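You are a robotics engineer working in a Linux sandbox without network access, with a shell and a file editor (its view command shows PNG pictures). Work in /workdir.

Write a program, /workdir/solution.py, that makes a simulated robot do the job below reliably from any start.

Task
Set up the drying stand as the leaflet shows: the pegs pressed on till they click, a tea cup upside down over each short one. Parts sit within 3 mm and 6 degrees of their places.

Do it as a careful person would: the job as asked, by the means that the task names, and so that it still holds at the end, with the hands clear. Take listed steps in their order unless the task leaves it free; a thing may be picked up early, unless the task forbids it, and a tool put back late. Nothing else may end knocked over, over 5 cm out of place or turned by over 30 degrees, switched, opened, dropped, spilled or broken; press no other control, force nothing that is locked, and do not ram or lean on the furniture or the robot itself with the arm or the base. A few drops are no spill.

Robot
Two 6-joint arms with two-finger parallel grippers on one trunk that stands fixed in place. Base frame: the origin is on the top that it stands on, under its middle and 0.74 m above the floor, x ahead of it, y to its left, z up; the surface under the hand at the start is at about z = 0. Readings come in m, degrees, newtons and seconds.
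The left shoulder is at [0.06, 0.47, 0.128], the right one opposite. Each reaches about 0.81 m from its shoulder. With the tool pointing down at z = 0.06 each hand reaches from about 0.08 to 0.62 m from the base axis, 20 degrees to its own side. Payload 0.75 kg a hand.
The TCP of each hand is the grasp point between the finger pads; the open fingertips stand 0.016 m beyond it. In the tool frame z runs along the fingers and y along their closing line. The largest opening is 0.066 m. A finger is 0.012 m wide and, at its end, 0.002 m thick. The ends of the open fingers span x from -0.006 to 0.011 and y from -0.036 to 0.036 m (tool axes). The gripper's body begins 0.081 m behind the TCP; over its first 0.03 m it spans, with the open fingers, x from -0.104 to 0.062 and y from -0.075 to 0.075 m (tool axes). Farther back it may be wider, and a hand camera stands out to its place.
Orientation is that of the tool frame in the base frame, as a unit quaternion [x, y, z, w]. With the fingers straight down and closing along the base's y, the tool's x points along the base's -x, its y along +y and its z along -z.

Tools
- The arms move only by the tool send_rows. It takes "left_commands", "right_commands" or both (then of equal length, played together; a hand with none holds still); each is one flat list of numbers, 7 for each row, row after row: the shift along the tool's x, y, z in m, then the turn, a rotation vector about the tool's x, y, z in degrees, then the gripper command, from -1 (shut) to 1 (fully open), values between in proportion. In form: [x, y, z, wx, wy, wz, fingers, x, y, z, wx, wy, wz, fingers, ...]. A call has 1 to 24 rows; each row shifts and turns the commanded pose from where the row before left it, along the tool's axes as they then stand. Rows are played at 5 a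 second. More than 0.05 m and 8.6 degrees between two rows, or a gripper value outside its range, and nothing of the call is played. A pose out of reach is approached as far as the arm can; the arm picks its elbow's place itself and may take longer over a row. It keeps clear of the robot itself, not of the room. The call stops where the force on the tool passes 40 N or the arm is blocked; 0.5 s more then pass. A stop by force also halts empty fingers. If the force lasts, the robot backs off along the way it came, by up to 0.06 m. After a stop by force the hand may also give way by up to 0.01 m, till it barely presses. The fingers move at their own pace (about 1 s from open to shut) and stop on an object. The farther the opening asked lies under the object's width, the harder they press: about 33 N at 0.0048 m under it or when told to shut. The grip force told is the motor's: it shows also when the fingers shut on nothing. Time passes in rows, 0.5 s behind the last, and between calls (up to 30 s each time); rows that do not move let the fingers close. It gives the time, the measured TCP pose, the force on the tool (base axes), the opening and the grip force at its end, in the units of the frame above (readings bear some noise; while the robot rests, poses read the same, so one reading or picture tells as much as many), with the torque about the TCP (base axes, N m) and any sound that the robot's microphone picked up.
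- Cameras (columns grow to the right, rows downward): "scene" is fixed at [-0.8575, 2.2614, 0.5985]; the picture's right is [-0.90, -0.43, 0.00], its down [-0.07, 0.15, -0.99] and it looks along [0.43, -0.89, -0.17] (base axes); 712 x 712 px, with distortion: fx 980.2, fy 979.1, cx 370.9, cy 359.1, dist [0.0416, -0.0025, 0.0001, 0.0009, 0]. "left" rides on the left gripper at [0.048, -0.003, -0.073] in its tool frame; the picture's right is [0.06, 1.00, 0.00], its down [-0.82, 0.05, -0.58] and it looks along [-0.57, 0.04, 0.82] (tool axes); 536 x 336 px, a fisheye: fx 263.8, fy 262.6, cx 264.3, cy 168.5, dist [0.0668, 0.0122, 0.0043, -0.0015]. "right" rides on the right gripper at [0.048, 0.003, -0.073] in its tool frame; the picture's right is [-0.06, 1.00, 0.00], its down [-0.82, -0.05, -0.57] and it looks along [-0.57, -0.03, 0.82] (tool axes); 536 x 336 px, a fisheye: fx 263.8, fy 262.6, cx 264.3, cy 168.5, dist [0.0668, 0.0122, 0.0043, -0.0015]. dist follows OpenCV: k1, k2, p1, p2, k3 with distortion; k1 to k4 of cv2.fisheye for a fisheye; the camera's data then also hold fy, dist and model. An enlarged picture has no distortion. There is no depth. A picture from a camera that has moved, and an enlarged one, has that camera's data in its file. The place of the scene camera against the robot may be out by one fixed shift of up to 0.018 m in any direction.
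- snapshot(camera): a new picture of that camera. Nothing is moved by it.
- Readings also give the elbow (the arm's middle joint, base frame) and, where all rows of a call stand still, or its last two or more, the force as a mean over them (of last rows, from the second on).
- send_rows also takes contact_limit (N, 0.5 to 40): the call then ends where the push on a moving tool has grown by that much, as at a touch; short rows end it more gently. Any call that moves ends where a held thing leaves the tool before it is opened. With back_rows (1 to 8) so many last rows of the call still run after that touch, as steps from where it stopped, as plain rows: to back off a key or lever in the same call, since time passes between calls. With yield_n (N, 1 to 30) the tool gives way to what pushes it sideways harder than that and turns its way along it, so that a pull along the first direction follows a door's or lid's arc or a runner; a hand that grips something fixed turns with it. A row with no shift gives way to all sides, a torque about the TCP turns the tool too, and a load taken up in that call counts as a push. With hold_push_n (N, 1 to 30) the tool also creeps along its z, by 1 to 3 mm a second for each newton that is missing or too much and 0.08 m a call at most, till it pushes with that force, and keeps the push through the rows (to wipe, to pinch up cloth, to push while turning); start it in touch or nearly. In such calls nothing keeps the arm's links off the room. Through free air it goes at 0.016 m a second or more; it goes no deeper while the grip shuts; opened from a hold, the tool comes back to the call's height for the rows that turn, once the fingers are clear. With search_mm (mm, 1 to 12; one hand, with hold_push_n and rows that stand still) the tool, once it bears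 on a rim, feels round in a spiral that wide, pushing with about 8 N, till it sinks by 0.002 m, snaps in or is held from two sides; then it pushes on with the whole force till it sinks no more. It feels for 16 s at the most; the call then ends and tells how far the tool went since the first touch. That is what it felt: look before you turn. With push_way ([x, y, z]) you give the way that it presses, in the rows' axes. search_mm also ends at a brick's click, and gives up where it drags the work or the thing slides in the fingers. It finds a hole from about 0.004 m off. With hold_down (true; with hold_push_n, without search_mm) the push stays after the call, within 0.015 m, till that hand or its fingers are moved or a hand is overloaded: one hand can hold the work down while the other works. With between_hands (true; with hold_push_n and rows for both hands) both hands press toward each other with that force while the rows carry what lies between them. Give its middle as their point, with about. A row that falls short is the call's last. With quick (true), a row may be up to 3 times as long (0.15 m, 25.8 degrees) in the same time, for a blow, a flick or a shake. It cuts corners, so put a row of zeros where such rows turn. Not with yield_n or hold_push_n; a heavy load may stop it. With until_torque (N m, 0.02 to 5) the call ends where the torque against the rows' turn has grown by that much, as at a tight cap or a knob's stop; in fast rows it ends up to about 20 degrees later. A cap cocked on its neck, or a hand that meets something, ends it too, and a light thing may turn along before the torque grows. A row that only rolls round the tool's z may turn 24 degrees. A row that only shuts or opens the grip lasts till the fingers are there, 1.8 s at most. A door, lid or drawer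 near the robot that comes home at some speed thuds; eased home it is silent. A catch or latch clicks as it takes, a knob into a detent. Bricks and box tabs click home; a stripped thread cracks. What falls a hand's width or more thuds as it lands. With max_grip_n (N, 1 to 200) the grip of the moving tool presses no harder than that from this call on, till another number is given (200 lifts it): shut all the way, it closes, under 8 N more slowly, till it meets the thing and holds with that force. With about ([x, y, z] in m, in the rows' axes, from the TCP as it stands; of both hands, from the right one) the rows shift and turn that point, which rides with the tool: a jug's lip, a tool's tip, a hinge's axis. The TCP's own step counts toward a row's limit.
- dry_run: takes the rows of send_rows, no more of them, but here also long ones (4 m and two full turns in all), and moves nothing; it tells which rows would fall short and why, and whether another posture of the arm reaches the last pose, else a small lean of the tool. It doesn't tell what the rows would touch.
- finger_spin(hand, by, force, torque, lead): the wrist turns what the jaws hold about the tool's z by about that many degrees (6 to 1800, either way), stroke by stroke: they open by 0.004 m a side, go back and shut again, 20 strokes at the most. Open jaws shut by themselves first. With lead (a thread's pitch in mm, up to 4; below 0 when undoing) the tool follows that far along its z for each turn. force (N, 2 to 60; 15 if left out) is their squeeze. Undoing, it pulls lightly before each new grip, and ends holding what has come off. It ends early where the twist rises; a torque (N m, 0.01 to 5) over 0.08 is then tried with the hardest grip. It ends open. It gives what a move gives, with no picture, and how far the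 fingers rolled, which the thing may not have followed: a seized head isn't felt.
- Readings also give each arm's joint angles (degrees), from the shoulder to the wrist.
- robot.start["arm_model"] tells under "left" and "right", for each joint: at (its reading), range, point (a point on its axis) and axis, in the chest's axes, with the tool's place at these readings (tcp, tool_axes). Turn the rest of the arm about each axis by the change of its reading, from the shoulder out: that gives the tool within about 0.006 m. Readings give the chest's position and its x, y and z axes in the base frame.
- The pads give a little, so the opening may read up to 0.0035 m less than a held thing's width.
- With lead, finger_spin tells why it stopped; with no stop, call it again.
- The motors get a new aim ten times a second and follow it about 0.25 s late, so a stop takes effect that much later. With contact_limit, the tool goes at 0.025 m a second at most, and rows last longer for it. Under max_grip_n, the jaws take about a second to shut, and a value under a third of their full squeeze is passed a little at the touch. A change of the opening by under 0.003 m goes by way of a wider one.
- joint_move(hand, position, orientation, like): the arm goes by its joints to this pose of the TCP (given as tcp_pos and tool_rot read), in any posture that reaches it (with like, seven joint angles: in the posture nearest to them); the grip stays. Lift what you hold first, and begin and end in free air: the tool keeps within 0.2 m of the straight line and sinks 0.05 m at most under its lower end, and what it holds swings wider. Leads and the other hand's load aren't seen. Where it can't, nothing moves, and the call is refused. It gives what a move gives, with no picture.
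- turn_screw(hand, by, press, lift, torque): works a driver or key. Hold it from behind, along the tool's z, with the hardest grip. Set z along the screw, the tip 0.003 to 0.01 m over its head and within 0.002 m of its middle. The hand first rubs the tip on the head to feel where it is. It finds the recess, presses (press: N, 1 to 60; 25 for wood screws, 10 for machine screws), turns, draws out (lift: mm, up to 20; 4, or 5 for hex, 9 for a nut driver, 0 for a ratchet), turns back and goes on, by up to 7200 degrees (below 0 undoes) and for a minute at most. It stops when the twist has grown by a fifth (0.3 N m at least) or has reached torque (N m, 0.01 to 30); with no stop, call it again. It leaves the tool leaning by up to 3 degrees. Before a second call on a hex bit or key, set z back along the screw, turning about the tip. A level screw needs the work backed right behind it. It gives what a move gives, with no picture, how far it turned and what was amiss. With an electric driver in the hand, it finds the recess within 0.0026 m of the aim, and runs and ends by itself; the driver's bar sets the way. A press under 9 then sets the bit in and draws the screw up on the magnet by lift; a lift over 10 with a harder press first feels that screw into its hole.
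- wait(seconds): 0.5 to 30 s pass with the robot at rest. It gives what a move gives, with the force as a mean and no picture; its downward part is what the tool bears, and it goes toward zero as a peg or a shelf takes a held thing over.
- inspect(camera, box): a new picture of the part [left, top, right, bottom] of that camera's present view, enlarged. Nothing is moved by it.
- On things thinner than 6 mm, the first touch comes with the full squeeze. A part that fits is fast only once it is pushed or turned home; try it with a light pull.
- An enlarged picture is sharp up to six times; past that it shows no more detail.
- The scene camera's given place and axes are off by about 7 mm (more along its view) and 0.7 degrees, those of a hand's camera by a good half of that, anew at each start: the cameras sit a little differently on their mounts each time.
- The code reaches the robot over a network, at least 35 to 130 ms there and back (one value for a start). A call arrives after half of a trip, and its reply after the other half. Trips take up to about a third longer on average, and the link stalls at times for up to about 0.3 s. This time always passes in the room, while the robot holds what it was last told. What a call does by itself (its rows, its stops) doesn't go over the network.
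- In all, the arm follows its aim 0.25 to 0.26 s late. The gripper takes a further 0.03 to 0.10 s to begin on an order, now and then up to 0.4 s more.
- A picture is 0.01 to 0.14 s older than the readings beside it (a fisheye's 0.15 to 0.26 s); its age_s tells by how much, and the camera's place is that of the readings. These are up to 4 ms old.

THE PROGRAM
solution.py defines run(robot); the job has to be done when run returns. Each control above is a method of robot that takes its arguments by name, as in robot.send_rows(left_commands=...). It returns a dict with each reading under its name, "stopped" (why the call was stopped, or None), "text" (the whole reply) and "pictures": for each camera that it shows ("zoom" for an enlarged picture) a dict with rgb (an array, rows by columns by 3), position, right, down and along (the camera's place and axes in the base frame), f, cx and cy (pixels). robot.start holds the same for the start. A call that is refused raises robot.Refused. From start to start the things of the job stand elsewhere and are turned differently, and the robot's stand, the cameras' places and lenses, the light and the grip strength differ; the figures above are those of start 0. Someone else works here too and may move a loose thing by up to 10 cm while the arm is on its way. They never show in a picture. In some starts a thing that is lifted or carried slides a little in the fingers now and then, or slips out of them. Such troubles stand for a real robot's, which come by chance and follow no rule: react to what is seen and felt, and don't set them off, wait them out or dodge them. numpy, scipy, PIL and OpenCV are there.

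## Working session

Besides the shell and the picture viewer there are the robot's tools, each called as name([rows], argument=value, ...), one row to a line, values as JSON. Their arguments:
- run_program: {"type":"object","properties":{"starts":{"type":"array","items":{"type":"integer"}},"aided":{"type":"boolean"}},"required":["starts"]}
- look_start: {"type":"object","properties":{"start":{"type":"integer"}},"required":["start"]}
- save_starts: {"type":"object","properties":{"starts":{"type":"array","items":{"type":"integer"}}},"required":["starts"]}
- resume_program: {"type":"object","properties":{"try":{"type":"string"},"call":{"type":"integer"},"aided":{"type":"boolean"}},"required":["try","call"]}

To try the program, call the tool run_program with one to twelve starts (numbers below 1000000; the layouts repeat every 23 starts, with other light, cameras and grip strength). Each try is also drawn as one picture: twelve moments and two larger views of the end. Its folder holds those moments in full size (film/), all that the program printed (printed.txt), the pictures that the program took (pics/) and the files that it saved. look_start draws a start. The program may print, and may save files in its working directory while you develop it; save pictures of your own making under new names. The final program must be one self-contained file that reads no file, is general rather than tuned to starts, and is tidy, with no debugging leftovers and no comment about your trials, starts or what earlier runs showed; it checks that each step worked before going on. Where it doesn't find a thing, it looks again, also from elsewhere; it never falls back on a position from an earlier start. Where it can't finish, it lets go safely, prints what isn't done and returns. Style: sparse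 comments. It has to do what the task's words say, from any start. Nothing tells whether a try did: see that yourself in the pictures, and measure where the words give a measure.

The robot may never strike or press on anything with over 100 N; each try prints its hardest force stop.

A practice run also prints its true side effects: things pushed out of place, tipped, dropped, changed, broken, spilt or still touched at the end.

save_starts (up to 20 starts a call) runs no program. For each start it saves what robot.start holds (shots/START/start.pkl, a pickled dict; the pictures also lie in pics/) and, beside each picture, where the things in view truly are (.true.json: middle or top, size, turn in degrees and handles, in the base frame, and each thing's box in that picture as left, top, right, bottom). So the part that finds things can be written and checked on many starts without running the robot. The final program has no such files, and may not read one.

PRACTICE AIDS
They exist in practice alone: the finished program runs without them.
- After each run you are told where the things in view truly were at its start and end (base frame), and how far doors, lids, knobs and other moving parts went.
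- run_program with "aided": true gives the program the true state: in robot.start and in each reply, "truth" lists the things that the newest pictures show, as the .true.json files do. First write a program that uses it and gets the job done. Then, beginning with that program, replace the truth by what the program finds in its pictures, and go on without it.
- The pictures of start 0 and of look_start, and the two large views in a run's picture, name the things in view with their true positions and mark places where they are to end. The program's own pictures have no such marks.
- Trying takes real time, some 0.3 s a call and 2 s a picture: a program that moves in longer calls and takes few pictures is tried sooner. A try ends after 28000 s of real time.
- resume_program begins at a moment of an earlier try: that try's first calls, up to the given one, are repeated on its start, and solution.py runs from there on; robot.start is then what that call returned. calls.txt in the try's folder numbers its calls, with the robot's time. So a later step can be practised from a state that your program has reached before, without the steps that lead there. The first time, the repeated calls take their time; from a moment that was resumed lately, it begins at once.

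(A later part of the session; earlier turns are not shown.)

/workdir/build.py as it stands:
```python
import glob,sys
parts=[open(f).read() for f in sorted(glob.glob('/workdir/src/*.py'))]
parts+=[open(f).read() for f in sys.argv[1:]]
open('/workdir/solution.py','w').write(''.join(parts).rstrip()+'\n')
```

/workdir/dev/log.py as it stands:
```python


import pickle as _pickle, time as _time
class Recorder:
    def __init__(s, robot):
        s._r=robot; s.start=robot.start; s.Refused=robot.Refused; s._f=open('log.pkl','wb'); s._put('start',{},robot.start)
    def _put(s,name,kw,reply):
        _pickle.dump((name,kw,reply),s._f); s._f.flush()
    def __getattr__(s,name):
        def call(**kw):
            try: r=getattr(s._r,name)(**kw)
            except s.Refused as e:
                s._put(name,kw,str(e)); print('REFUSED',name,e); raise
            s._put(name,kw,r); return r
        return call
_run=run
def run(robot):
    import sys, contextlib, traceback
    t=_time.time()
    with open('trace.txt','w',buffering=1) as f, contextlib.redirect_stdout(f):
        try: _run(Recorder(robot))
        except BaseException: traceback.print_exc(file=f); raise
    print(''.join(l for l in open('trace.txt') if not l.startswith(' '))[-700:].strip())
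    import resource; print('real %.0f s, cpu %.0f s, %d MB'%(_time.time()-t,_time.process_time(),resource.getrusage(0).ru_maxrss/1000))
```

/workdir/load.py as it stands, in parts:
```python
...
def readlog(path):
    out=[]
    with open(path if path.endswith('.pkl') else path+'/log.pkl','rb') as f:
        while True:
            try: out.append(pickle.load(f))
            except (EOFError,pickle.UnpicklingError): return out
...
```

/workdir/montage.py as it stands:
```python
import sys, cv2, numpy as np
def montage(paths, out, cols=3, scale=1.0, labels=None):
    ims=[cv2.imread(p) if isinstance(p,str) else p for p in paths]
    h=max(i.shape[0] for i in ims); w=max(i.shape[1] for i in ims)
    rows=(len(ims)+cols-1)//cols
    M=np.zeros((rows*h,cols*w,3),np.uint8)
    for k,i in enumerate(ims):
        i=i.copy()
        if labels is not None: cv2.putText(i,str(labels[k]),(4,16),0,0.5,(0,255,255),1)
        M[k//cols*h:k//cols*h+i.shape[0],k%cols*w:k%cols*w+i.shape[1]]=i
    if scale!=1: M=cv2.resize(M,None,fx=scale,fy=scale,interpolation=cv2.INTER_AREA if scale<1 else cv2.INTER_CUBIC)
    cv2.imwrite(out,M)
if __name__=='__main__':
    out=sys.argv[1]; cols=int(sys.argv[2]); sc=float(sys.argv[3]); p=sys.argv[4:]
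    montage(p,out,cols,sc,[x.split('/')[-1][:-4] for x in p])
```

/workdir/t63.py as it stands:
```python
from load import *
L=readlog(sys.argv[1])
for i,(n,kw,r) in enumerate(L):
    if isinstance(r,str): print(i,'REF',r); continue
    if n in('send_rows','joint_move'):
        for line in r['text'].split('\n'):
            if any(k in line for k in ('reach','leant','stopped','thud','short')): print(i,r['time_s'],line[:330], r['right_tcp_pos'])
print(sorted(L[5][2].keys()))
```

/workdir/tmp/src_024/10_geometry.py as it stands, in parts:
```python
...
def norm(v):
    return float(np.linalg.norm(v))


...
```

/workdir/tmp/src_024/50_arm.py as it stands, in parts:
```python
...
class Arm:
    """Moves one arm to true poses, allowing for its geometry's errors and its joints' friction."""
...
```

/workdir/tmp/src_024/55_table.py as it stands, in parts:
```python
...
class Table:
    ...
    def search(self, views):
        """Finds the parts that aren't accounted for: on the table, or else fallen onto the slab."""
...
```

run_program(starts=[119,142,165,78,73,134,135,138,140,153])

```text
start 119: the program ran to its end; ended at 732 s after 380 calls; force stops 0; side effects: none; picture: runs/024_start119/film.png
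truly, at the start (base frame, m): 
truly, at the end (base frame, m): stone slab middle [0.352, -0.149, 0.016], turned -91.0 degrees; small tea cup middle [0.401, -0.032, 0.05], turned 180.0 degrees; saucer hoop middle [0.31, -0.056, 0.058], turned 89.0 degrees; small tea cup middle [0.398, -0.265, 0.05], turned 18.0 degrees; saucer hoop middle [0.31, -0.092, 0.058], turned -91.0 degrees; small tea cup middle [0.4, -0.11, 0.05], turned -139.0 degrees; saucer hoop middle [0.311, -0.02, 0.058], turned -91.0 degrees; small tea cup middle [0.399, -0.187, 0.05], turned 16.0 degrees; saucer hoop middle [0.309, -0.128, 0.058], turned -91.0 degrees; spoon holder middle [0.309, -0.194, 0.055], turned 89.0 degrees; teal divider middle [0.308, -0.194, 0.068], turned -1.0 degrees; tall flask peg middle [0.308, -0.27, 0.075], turned -24.0 degrees; clear housing middle [0.288, 0.395, 0.049], turned 90.0 degrees; clear housing middle [0.193, 0.395, 0.049], turned 90.0 degrees; swan neck spout middle [0.236, 0.31, 0.078], turned 0.0 degrees; filter leaflet middle [0.556, 0.64, 0.133], turned -90.0 degrees
MISSED short peg [-1.8 -0.5 11.6  0.2  0.1 -0.5] 
The drying stand is set up.
real 1254 s, cpu 89 s, 199 MB

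start 142: the program ran to its end; ended at 700 s after 372 calls; force stops 0; side effects: none; picture: runs/024_start142/film.png
truly, at the start (base frame, m): 
truly, at the end (base frame, m): stone slab middle [0.352, -0.149, 0.016], turned -91.0 degrees; small tea cup middle [0.401, -0.033, 0.05], turned -174.0 degrees; saucer hoop middle [0.311, -0.056, 0.058], turned 89.0 degrees; small tea cup middle [0.398, -0.267, 0.05], turned -162.0 degrees; saucer hoop middle [0.311, -0.092, 0.058], turned -91.0 degrees; small tea cup middle [0.4, -0.11, 0.05], turned -134.0 degrees; saucer hoop middle [0.312, -0.021, 0.058], turned -91.0 degrees; small tea cup middle [0.399, -0.188, 0.05], turned 20.0 degrees; saucer hoop middle [0.31, -0.128, 0.058], turned -91.0 degrees; spoon holder middle [0.309, -0.194, 0.055], turned -91.0 degrees; teal divider middle [0.309, -0.194, 0.068], turned -1.0 degrees; tall flask peg middle [0.309, -0.27, 0.075], turned -30.0 degrees; clear housing middle [0.288, 0.395, 0.049], turned 90.0 degrees; clear housing middle [0.383, 0.395, 0.049], turned 90.0 degrees; clear housing middle [0.193, 0.395, 0.049], turned 90.0 degrees; swan neck spout middle [0.236, 0.31, 0.078], turned 0.0 degrees
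MISSED hoop [ 0.  -0.6  4.9 -0.2 -0.1 -0.2] 
The drying stand is set up.
real 1147 s, cpu 85 s, 197 MB

start 165: the program ran to its end; ended at 761 s after 381 calls; force stops 0; side effects: none; picture: runs/024_start165/film.png
truly, at the start (base frame, m): 
truly, at the end (base frame, m): stone slab middle [0.352, -0.149, 0.016], turned -91.0 degrees; small tea cup middle [0.401, -0.033, 0.05], turned 179.0 degrees; saucer hoop middle [0.311, -0.056, 0.058], turned 90.0 degrees; small tea cup middle [0.398, -0.266, 0.05], turned 27.0 degrees; saucer hoop middle [0.31, -0.092, 0.058], turned -91.0 degrees; small tea cup middle [0.4, -0.111, 0.05], turned -145.0 degrees; saucer hoop middle [0.312, -0.02, 0.058], turned -91.0 degrees; small tea cup middle [0.398, -0.189, 0.05], turned 16.0 degrees; saucer hoop middle [0.31, -0.129, 0.058], turned -91.0 degrees; spoon holder middle [0.309, -0.195, 0.055], turned 89.0 degrees; teal divider middle [0.308, -0.195, 0.068], turned -1.0 degrees; tall flask peg middle [0.308, -0.271, 0.075], turned -21.0 degrees; clear housing middle [0.288, 0.395, 0.049], turned 90.0 degrees; clear housing middle [0.383, 0.395, 0.049], turned 90.0 degrees; swan neck spout middle [0.236, 0.31, 0.078], turned 0.0 degrees; flow knob middle [0.188, 0.485, 0.013], turned -90.0 degrees
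The drying stand is set up.
real 1208 s, cpu 89 s, 203 MB

start 78: the program ran to its end; ended at 928 s after 520 calls; force stops 0; side effects: none; picture: runs/024_start78/film.png
truly, at the start (base frame, m): stone slab middle [0.372, -0.108, 0.016], turned -89.0 degrees; small tea cup middle [0.347, -0.32, 0.03], turned 91.0 degrees; saucer hoop middle [0.265, 0.182, 0.038], turned -54.0 degrees; small tea cup middle [0.337, -0.413, 0.03], turned 81.0 degrees; saucer hoop middle [0.331, 0.083, 0.038], turned -99.0 degrees; small tea cup middle [0.549, -0.303, 0.03], turned 126.0 degrees; saucer hoop middle [0.439, 0.267, 0.038], turned -94.0 degrees; small tea cup middle [0.462, -0.351, 0.03], turned 108.0 degrees; saucer hoop middle [0.449, 0.212, 0.038], turned -91.0 degrees; spoon holder middle [0.524, -0.517, 0.035], turned -115.0 degrees; teal divider middle [0.189, 0.07, 0.05], turned -124.0 degrees; short peg middle [0.433, 0.143, 0.024], turned -103.0 degrees; short peg middle [0.054, -0.124, 0.024], turned -159.0 degrees; short peg middle [0.155, -0.261, 0.024], turned -63.0 degrees; short peg middle [0.173, -0.344, 0.024], turned -147.0 degrees; tall flask peg middle [0.23, -0.507, 0.055], turned -110.0 degrees
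truly, at the end (base frame, m): stone slab middle [0.372, -0.108, 0.016], turned -89.0 degrees; small tea cup middle [0.42, -0.146, 0.05], turned -108.0 degrees; saucer hoop middle [0.33, -0.089, 0.058], turned -89.0 degrees; small tea cup middle [0.421, -0.223, 0.05], turned 98.0 degrees; saucer hoop middle [0.328, -0.053, 0.058], turned -89.0 degrees; small tea cup middle [0.418, -0.067, 0.05], turned -177.0 degrees; saucer hoop middle [0.328, 0.019, 0.058], turned -89.0 degrees; small tea cup middle [0.418, 0.009, 0.05], turned -66.0 degrees; saucer hoop middle [0.328, -0.017, 0.058], turned -89.0 degrees; spoon holder middle [0.33, -0.155, 0.055], turned -89.0 degrees; teal divider middle [0.33, -0.155, 0.068], turned 1.0 degrees; tall flask peg middle [0.332, -0.231, 0.075], turned 9.0 degrees; clear housing middle [0.338, 0.445, 0.049], turned 90.0 degrees; clear housing middle [0.243, 0.445, 0.049], turned 90.0 degrees; swan neck spout middle [0.286, 0.36, 0.078], turned 0.0 degrees; clear housing middle [0.433, 0.445, 0.049], turned 90.0 degrees
MISSED short peg [ 1.3 -3.2 11.9 -1.  -0.7 -0. ] 
MISSED short peg [-0.2 -1.8 11.5  0.2  0.2 -0.1] 
MISSED short peg [ 0.8  2.4 11.5  0.3 -0.5  0.1] 
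Looking again: the right arm didn't get there: stopped in row 8 (right hand): the held thing left the tool; the commanded pose is now the measured one
MISSED hoop [ 2.7 -0.5  8.2 -0.8 -0.5  0.4] 
The drying stand is set up.
real 1537 s, cpu 95 s, 210 MB

start 73: the program ran to its end; ended at 765 s after 442 calls; force stops 0; side effects: none; picture: runs/024_start73/film.png
truly, at the start (base frame, m): 
truly, at the end (base frame, m): stone slab middle [0.352, -0.149, 0.016], turned -91.0 degrees; small tea cup middle [0.401, -0.033, 0.05], turned -180.0 degrees; saucer hoop middle [0.31, -0.056, 0.058], turned 89.0 degrees; small tea cup middle [0.398, -0.267, 0.05], turned -160.0 degrees; saucer hoop middle [0.31, -0.092, 0.058], turned -91.0 degrees; small tea cup middle [0.399, -0.109, 0.05], turned -104.0 degrees; saucer hoop middle [0.311, -0.02, 0.058], turned -91.0 degrees; small tea cup middle [0.399, -0.188, 0.05], turned 16.0 degrees; saucer hoop middle [0.31, -0.128, 0.058], turned -91.0 degrees; spoon holder middle [0.309, -0.194, 0.055], turned 89.0 degrees; teal divider middle [0.309, -0.195, 0.068], turned -1.0 degrees; tall flask peg middle [0.308, -0.27, 0.075], turned -23.0 degrees; clear housing middle [0.288, 0.395, 0.049], turned 90.0 degrees; clear housing middle [0.383, 0.395, 0.049], turned 90.0 degrees; clear housing middle [0.193, 0.395, 0.049], turned 90.0 degrees; swan neck spout middle [0.236, 0.31, 0.078], turned 0.0 degrees
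MISSED short peg [-0.5 -0.5  8.9  0.   0.1 -0.1] 
MISSED spoon holder [ 0.8  1.2  8.   0.4 -0.2  0.2] 
The drying stand is set up.
real 1307 s, cpu 90 s, 204 MB

start 134: the program ran to its end; ended at 782 s after 419 calls; force stops 0; side effects: none; picture: runs/024_start134/film.png
truly, at the start (base frame, m): 
truly, at the end (base frame, m): stone slab middle [0.361, -0.08, 0.016], turned -84.0 degrees; small tea cup middle [0.404, -0.035, 0.05], turned -26.0 degrees; saucer hoop middle [0.305, 0.043, 0.058], turned 97.0 degrees; small tea cup middle [0.413, -0.113, 0.05], turned -61.0 degrees; saucer hoop middle [0.308, 0.007, 0.058], turned 96.0 degrees; small tea cup middle [0.422, -0.19, 0.05], turned -78.0 degrees; saucer hoop middle [0.317, -0.064, 0.058], turned -84.0 degrees; small tea cup middle [0.395, 0.042, 0.05], turned 120.0 degrees; saucer hoop middle [0.313, -0.029, 0.058], turned 97.0 degrees; spoon holder middle [0.324, -0.13, 0.055], turned -84.0 degrees; teal divider middle [0.324, -0.131, 0.068], turned 6.0 degrees; tall flask peg middle [0.333, -0.205, 0.075], turned -67.0 degrees; clear housing middle [0.338, 0.445, 0.049], turned 90.0 degrees; clear housing middle [0.243, 0.445, 0.049], turned 90.0 degrees; swan neck spout middle [0.286, 0.36, 0.078], turned 0.0 degrees; clear housing middle [0.433, 0.445, 0.049], turned 90.0 degrees
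MISSED short peg [ 1.1 -2.5 11.5 -0.8 -0.7  0.2] 
MISSED hoop [ 1.6 -2.4  4.9 -0.7 -0.1 -0.3] 
MISSED spoon holder [ 1.   0.   8.5  0.4 -0.4  0. ] 
The drying stand is set up.
real 1274 s, cpu 86 s, 200 MB

start 135: the program ran to its end; ended at 713 s after 357 calls; force stops 0; side effects: none; picture: runs/024_start135/film.png
truly, at the start (base frame, m): 
truly, at the end (base frame, m): stone slab middle [0.347, -0.167, 0.016], turned -86.0 degrees; small tea cup middle [0.387, -0.047, 0.05], turned -139.0 degrees; saucer hoop middle [0.296, -0.042, 0.058], turned 94.0 degrees; small tea cup middle [0.392, -0.125, 0.05], turned 128.0 degrees; saucer hoop middle [0.303, -0.15, 0.058], turned -87.0 degrees; small tea cup middle [0.401, -0.281, 0.05], turned -41.0 degrees; saucer hoop middle [0.299, -0.077, 0.058], turned 94.0 degrees; small tea cup middle [0.397, -0.203, 0.05], turned -2.0 degrees; saucer hoop middle [0.301, -0.113, 0.058], turned -87.0 degrees; spoon holder middle [0.307, -0.216, 0.055], turned 94.0 degrees; teal divider middle [0.307, -0.217, 0.068], turned 3.0 degrees; tall flask peg middle [0.313, -0.292, 0.075], turned 93.0 degrees; clear housing middle [0.338, 0.345, 0.049], turned 90.0 degrees; clear housing middle [0.243, 0.345, 0.049], turned 90.0 degrees; flow knob middle [0.238, 0.435, 0.013], turned -90.0 degrees; yellow drain cap middle [0.238, 0.495, 0.011], turned -90.0 degrees
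MISSED short peg [ 0.2 -2.4 11.3 -0.6 -0.  -0.1] 
The drying stand is set up.
real 1210 s, cpu 82 s, 201 MB

start 138: the program ran to its end; ended at 922 s after 461 calls; force stops 0; side effects: none; picture: runs/024_start138/film.png
truly, at the start (base frame, m): 
truly, at the end (base frame, m): stone slab middle [0.376, -0.148, 0.016], turned -86.0 degrees; small tea cup middle [0.422, -0.105, 0.05], turned -179.0 degrees; saucer hoop middle [0.328, -0.059, 0.058], turned 94.0 degrees; small tea cup middle [0.432, -0.261, 0.05], turned 125.0 degrees; saucer hoop middle [0.33, -0.095, 0.058], turned -86.0 degrees; small tea cup middle [0.415, -0.029, 0.05], turned 148.0 degrees; saucer hoop middle [0.333, -0.131, 0.058], turned -86.0 degrees; small tea cup middle [0.427, -0.184, 0.05], turned 134.0 degrees; saucer hoop middle [0.325, -0.023, 0.058], turned 94.0 degrees; spoon holder middle [0.337, -0.197, 0.055], turned -85.0 degrees; teal divider middle [0.337, -0.197, 0.068], turned -175.0 degrees; tall flask peg middle [0.343, -0.272, 0.075], turned -87.0 degrees; clear housing middle [0.338, 0.345, 0.049], turned 90.0 degrees; flow knob middle [0.238, 0.435, 0.013], turned -90.0 degrees; yellow drain cap middle [0.238, 0.495, 0.011], turned -90.0 degrees; clear housing middle [0.433, 0.345, 0.049], turned 90.0 degrees
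Looking again: the short peg is no longer where it was
MISSED hoop [ 1.4 -1.4  3.8 -0.6 -0.2 -0.3] 
The drying stand is set up.
real 1433 s, cpu 98 s, 229 MB

start 140: the program ran to its end; ended at 746 s after 401 calls; force stops 0; side effects: none; picture: runs/024_start140/film.png
truly, at the start (base frame, m): 
truly, at the end (base frame, m): stone slab middle [0.394, -0.114, 0.016], turned -87.0 degrees; small tea cup middle [0.435, 0.006, 0.05], turned -134.0 degrees; saucer hoop middle [0.344, 0.011, 0.058], turned 93.0 degrees; small tea cup middle [0.44, -0.072, 0.05], turned 115.0 degrees; saucer hoop middle [0.351, -0.096, 0.058], turned -87.0 degrees; small tea cup middle [0.444, -0.151, 0.05], turned 94.0 degrees; saucer hoop middle [0.347, -0.024, 0.058], turned -87.0 degrees; small tea cup middle [0.448, -0.227, 0.05], turned 123.0 degrees; saucer hoop middle [0.349, -0.061, 0.058], turned -87.0 degrees; spoon holder middle [0.355, -0.162, 0.055], turned -87.0 degrees; teal divider middle [0.354, -0.162, 0.068], turned -176.0 degrees; tall flask peg middle [0.359, -0.238, 0.075], turned -61.0 degrees; clear housing middle [0.338, 0.395, 0.049], turned 90.0 degrees; clear housing middle [0.243, 0.395, 0.049], turned 90.0 degrees; clear housing middle [0.433, 0.395, 0.049], turned 90.0 degrees; swan neck spout middle [0.286, 0.31, 0.078], turned 0.0 degrees
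MISSED short peg [-0.6 -1.  10.7 -0.   0.   0.4] 
MISSED short peg [ 0.2  1.3 14.   0.5 -0.4  0.2] 
MISSED short peg [ 0.9 -0.1 13.6  0.5 -0.7  0.3] 
MISSED short peg [-0.2  1.1 13.4  0.3 -0.4 -0.1] 
The drying stand is set up.
real 1298 s, cpu 84 s, 200 MB

start 153: the program ran to its end; ended at 836 s after 442 calls; force stops 0; side effects: none; picture: runs/024_start153/film.png
truly, at the start (base frame, m): 
truly, at the end (base frame, m): stone slab middle [0.363, -0.066, 0.016], turned -87.0 degrees; small tea cup middle [0.405, 0.053, 0.05], turned -125.0 degrees; saucer hoop middle [0.32, -0.048, 0.058], turned 93.0 degrees; small tea cup middle [0.417, -0.18, 0.05], turned 120.0 degrees; saucer hoop middle [0.316, 0.024, 0.058], turned 93.0 degrees; small tea cup middle [0.413, -0.103, 0.05], turned 118.0 degrees; saucer hoop middle [0.314, 0.06, 0.058], turned 93.0 degrees; small tea cup middle [0.409, -0.024, 0.05], turned 123.0 degrees; saucer hoop middle [0.318, -0.012, 0.058], turned -87.0 degrees; spoon holder middle [0.323, -0.114, 0.055], turned -87.0 degrees; teal divider middle [0.323, -0.115, 0.068], turned 3.0 degrees; tall flask peg middle [0.328, -0.19, 0.075], turned -58.0 degrees; clear housing middle [0.338, 0.445, 0.049], turned 90.0 degrees; clear housing middle [0.243, 0.445, 0.049], turned 90.0 degrees; swan neck spout middle [0.286, 0.36, 0.078], turned 0.0 degrees; clear housing middle [0.433, 0.445, 0.049], turned 90.0 degrees
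The drying stand is set up.
real 1348 s, cpu 92 s, 200 MB
```

```bash
cd /workdir; for d in runs/024_start*; do python t63.py $d | grep -v "^\['chest" | cut -c1-200; done; printf '\n\nGUARD_RADIUS = 0.092\n' > dev/smallguard.py; python build.py dev/smallguard.py dev/trace.py dev/log.py
```

```text
['pictures', 'stopped', 'taken', 'text']
213 405.0 stopped in row 8 (right hand): the held thing left the tool; the commanded pose is now the measured one [0.3512, -0.4038, 0.1337]
```

run_program(starts=[119,165,134], aided=true)

```text
start 119: the program ran to its end; ended at 690 s after 360 calls; force stops 0; side effects: none; picture: runs/025_start119/film.png
truly, at the start (base frame, m): 
truly, at the end (base frame, m): stone slab middle [0.352, -0.149, 0.016], turned -91.0 degrees; small tea cup middle [0.4, -0.032, 0.05], turned 179.0 degrees; saucer hoop middle [0.31, -0.056, 0.058], turned 89.0 degrees; small tea cup middle [0.398, -0.266, 0.05], turned 0.0 degrees; saucer hoop middle [0.31, -0.092, 0.058], turned -91.0 degrees; small tea cup middle [0.4, -0.11, 0.05], turned -104.0 degrees; saucer hoop middle [0.312, -0.02, 0.058], turned -90.0 degrees; small tea cup middle [0.398, -0.188, 0.05], turned 21.0 degrees; saucer hoop middle [0.31, -0.128, 0.058], turned -91.0 degrees; spoon holder middle [0.309, -0.194, 0.055], turned 89.0 degrees; teal divider middle [0.308, -0.195, 0.068], turned -1.0 degrees; tall flask peg middle [0.308, -0.269, 0.076], turned -28.0 degrees; clear housing middle [0.288, 0.395, 0.049], turned 90.0 degrees; clear housing middle [0.193, 0.395, 0.049], turned 90.0 degrees; swan neck spout middle [0.236, 0.31, 0.078], turned 0.0 degrees; small slotted block middle [0.178, 0.166, 0.01], turned -105.0 degrees
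The drying stand is set up.
real 966 s, cpu 84 s, 201 MB

start 165: the program ran to its end; ended at 703 s after 363 calls; force stops 0; side effects: none; picture: runs/025_start165/film.png
truly, at the start (base frame, m): 
truly, at the end (base frame, m): stone slab middle [0.352, -0.149, 0.016], turned -91.0 degrees; small tea cup middle [0.4, -0.032, 0.05], turned 178.0 degrees; saucer hoop middle [0.31, -0.056, 0.058], turned 89.0 degrees; small tea cup middle [0.398, -0.266, 0.05], turned 0.0 degrees; saucer hoop middle [0.31, -0.092, 0.058], turned -91.0 degrees; small tea cup middle [0.399, -0.109, 0.05], turned 30.0 degrees; saucer hoop middle [0.311, -0.02, 0.058], turned -91.0 degrees; small tea cup middle [0.399, -0.188, 0.05], turned 17.0 degrees; saucer hoop middle [0.31, -0.128, 0.058], turned -91.0 degrees; spoon holder middle [0.309, -0.194, 0.055], turned 89.0 degrees; teal divider middle [0.309, -0.195, 0.068], turned -1.0 degrees; tall flask peg middle [0.308, -0.27, 0.075], turned -31.0 degrees; clear housing middle [0.288, 0.395, 0.049], turned 90.0 degrees; clear housing middle [0.383, 0.395, 0.049], turned 90.0 degrees; swan neck spout middle [0.236, 0.31, 0.078], turned 0.0 degrees; flow knob middle [0.188, 0.485, 0.013], turned -90.0 degrees
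MISSED spoon holder [ 0.2  1.7  8.7  0.4 -0.6 -0. ] 
The drying stand is set up.
real 988 s, cpu 83 s, 202 MB

start 134: the program ran to its end; ended at 781 s after 428 calls; force stops 0; side effects: none; picture: runs/025_start134/film.png
truly, at the start (base frame, m): 
truly, at the end (base frame, m): stone slab middle [0.361, -0.08, 0.016], turned -84.0 degrees; small tea cup middle [0.404, -0.035, 0.05], turned -49.0 degrees; saucer hoop middle [0.305, 0.043, 0.058], turned 97.0 degrees; small tea cup middle [0.413, -0.112, 0.05], turned -59.0 degrees; saucer hoop middle [0.308, 0.008, 0.058], turned 96.0 degrees; small tea cup middle [0.421, -0.19, 0.05], turned -78.0 degrees; saucer hoop middle [0.317, -0.065, 0.058], turned -84.0 degrees; small tea cup middle [0.395, 0.043, 0.05], turned 120.0 degrees; saucer hoop middle [0.313, -0.029, 0.058], turned 96.0 degrees; spoon holder middle [0.325, -0.13, 0.055], turned -84.0 degrees; teal divider middle [0.325, -0.13, 0.068], turned 7.0 degrees; tall flask peg middle [0.333, -0.204, 0.076], turned -66.0 degrees; clear housing middle [0.243, 0.445, 0.049], turned 90.0 degrees; clear housing middle [0.338, 0.445, 0.049], turned 90.0 degrees; swan neck spout middle [0.286, 0.36, 0.078], turned 0.0 degrees; clear housing middle [0.433, 0.445, 0.049], turned 90.0 degrees
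MISSED short peg [-0.7  2.5 11.8  0.3 -0.2 -0.2] 
MISSED tall peg [ 1.4  0.6 11.6  0.6 -0.3 -0.2] 
The drying stand is set up.
real 1078 s, cpu 83 s, 200 MB
```

```bash
cd /workdir; diff -r src tmp/src_024 && echo "src unchanged"; cat > dev/smallguard.py <<'EOF'


_room_to_guard = Arm.room_to_guard
Arm.room_to_guard = lambda arm, q: _room_to_guard(arm, q) if arm.caution else 1.0
EOF
python build.py dev/smallguard.py dev/trace.py dev/log.py
```

```text
src unchanged
```

run_program(starts=[119,165,73], aided=true)

```text
start 119: the program ran to its end; ended at 968 s after 489 calls; force stops 0; side effects: none; picture: runs/026_start119/film.png
truly, at the start (base frame, m): 
truly, at the end (base frame, m): stone slab middle [0.352, -0.149, 0.016], turned -91.0 degrees; small tea cup middle [0.401, -0.031, 0.05], turned 174.0 degrees; saucer hoop middle [0.311, -0.056, 0.058], turned 89.0 degrees; small tea cup middle [0.397, -0.267, 0.05], turned -161.0 degrees; saucer hoop middle [0.31, -0.092, 0.058], turned -91.0 degrees; small tea cup middle [0.4, -0.11, 0.05], turned -139.0 degrees; saucer hoop middle [0.312, -0.02, 0.058], turned -91.0 degrees; small tea cup middle [0.399, -0.187, 0.05], turned 14.0 degrees; saucer hoop middle [0.31, -0.128, 0.058], turned -91.0 degrees; spoon holder middle [0.309, -0.194, 0.055], turned -91.0 degrees; teal divider middle [0.309, -0.194, 0.068], turned 0.0 degrees; tall flask peg middle [0.308, -0.27, 0.075], turned -23.0 degrees; clear housing middle [0.288, 0.395, 0.049], turned 90.0 degrees; clear housing middle [0.193, 0.395, 0.049], turned 90.0 degrees; swan neck spout middle [0.236, 0.31, 0.078], turned 0.0 degrees; filter leaflet middle [0.556, 0.64, 0.133], turned -90.0 degrees
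Looking again: the short peg is no longer where it was
Looking again: the right arm didn't get there: a row fell short
The drying stand is set up.
real 1200 s, cpu 95 s, 246 MB

start 165: the program ran to its end; ended at 986 s after 492 calls; force stops 0; side effects: none; picture: runs/026_start165/film.png
truly, at the start (base frame, m): 
truly, at the end (base frame, m): stone slab middle [0.352, -0.149, 0.016], turned -91.0 degrees; small tea cup middle [0.4, -0.033, 0.05], turned -178.0 degrees; saucer hoop middle [0.311, -0.057, 0.058], turned 89.0 degrees; small tea cup middle [0.399, -0.267, 0.05], turned -138.0 degrees; saucer hoop middle [0.31, -0.092, 0.058], turned -91.0 degrees; small tea cup middle [0.4, -0.111, 0.05], turned -139.0 degrees; saucer hoop middle [0.311, -0.02, 0.058], turned -91.0 degrees; small tea cup middle [0.398, -0.188, 0.05], turned 21.0 degrees; saucer hoop middle [0.31, -0.128, 0.058], turned -91.0 degrees; spoon holder middle [0.309, -0.195, 0.055], turned 89.0 degrees; teal divider middle [0.309, -0.195, 0.068], turned -1.0 degrees; tall flask peg middle [0.308, -0.27, 0.075], turned -20.0 degrees; clear housing middle [0.288, 0.395, 0.049], turned 90.0 degrees; clear housing middle [0.383, 0.395, 0.049], turned 90.0 degrees; swan neck spout middle [0.236, 0.31, 0.078], turned 0.0 degrees; flow knob middle [0.188, 0.485, 0.013], turned -90.0 degrees
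Looking again: the short peg is no longer where it was
Looking again: the right arm didn't get there: a row fell short
The drying stand is set up.
real 1253 s, cpu 91 s, 236 MB

start 73: the program ran to its end; ended at 835 s after 457 calls; force stops 0; side effects: none; picture: runs/026_start73/film.png
truly, at the start (base frame, m): 
truly, at the end (base frame, m): stone slab middle [0.352, -0.149, 0.016], turned -91.0 degrees; small tea cup middle [0.399, -0.033, 0.05], turned 179.0 degrees; saucer hoop middle [0.31, -0.056, 0.058], turned 89.0 degrees; small tea cup middle [0.398, -0.267, 0.05], turned -139.0 degrees; saucer hoop middle [0.31, -0.092, 0.058], turned -91.0 degrees; small tea cup middle [0.4, -0.11, 0.05], turned -139.0 degrees; saucer hoop middle [0.311, -0.021, 0.058], turned -91.0 degrees; small tea cup middle [0.398, -0.188, 0.05], turned 16.0 degrees; saucer hoop middle [0.31, -0.128, 0.058], turned -90.0 degrees; spoon holder middle [0.309, -0.194, 0.055], turned -91.0 degrees; teal divider middle [0.309, -0.194, 0.068], turned -1.0 degrees; tall flask peg middle [0.308, -0.27, 0.075], turned -26.0 degrees; clear housing middle [0.288, 0.395, 0.049], turned 90.0 degrees; clear housing middle [0.383, 0.395, 0.049], turned 90.0 degrees; clear housing middle [0.193, 0.395, 0.049], turned 90.0 degrees; swan neck spout middle [0.236, 0.31, 0.078], turned 0.0 degrees
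Looking again: the right arm didn't get there: a row fell short
MISSED hoop [ 1.9 -1.1  6.3 -0.6 -0.2  0.3] 
The drying stand is set up.
real 1102 s, cpu 80 s, 207 MB
```

```bash
cd /workdir; export OMP_NUM_THREADS=1 OPENBLAS_NUM_THREADS=1; cat > t73.py <<'EOF'
"""odd events and worst travel errors of logged runs"""
from load import *
import re
for d in sorted(sum([glob.glob('runs/%s_start*'%r) for r in sys.argv[1:]],[])):
    ev=[]
    for i,(n,kw,r) in enumerate(readlog(d)):
        if isinstance(r,str): ev.append((i,'REFUSED '+r[:80])); continue
        if n in('send_rows','joint_move'):
            ev+=[(i,l[:130]) for l in r['text'].split('\n') if any(k in l for k in ('reach','leant','stopped','thud','pop'))]
    T=np.array([[float(v) for v in re.search(r'\[(.*)\]',l)[1].split()] for l in open(d+'/trace.txt') if l.startswith('  travel')])
    print(d[5:],'travel max %.1f mm %.1f deg'%(np.linalg.norm(T[:,:3],axis=1).max(),np.linalg.norm(T[:,3:],axis=1).max()),*ev)
EOF
python t73.py 026; python build.py dev/trace.py dev/log.py; diff -r src tmp/src_024 && echo "src unchanged"
```

```text
026_start119 travel max 4.0 mm 0.6 deg (264, "right hand out of reach, approached as far as the arm can: row 5 (row 5: the arm would meet the robot's body; short by 0.009 m and")
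026_start165 travel max 5.9 mm 1.0 deg (250, "right hand out of reach, approached as far as the arm can: row 1 (row 1: the arm would meet the robot's body; short by 0.003 m and")
026_start73 travel max 4.0 mm 0.7 deg (207, "right hand out of reach, approached as far as the arm can: row 3 (row 3: the arm would meet the robot's body; short by 0.018 m and")
src unchanged
```

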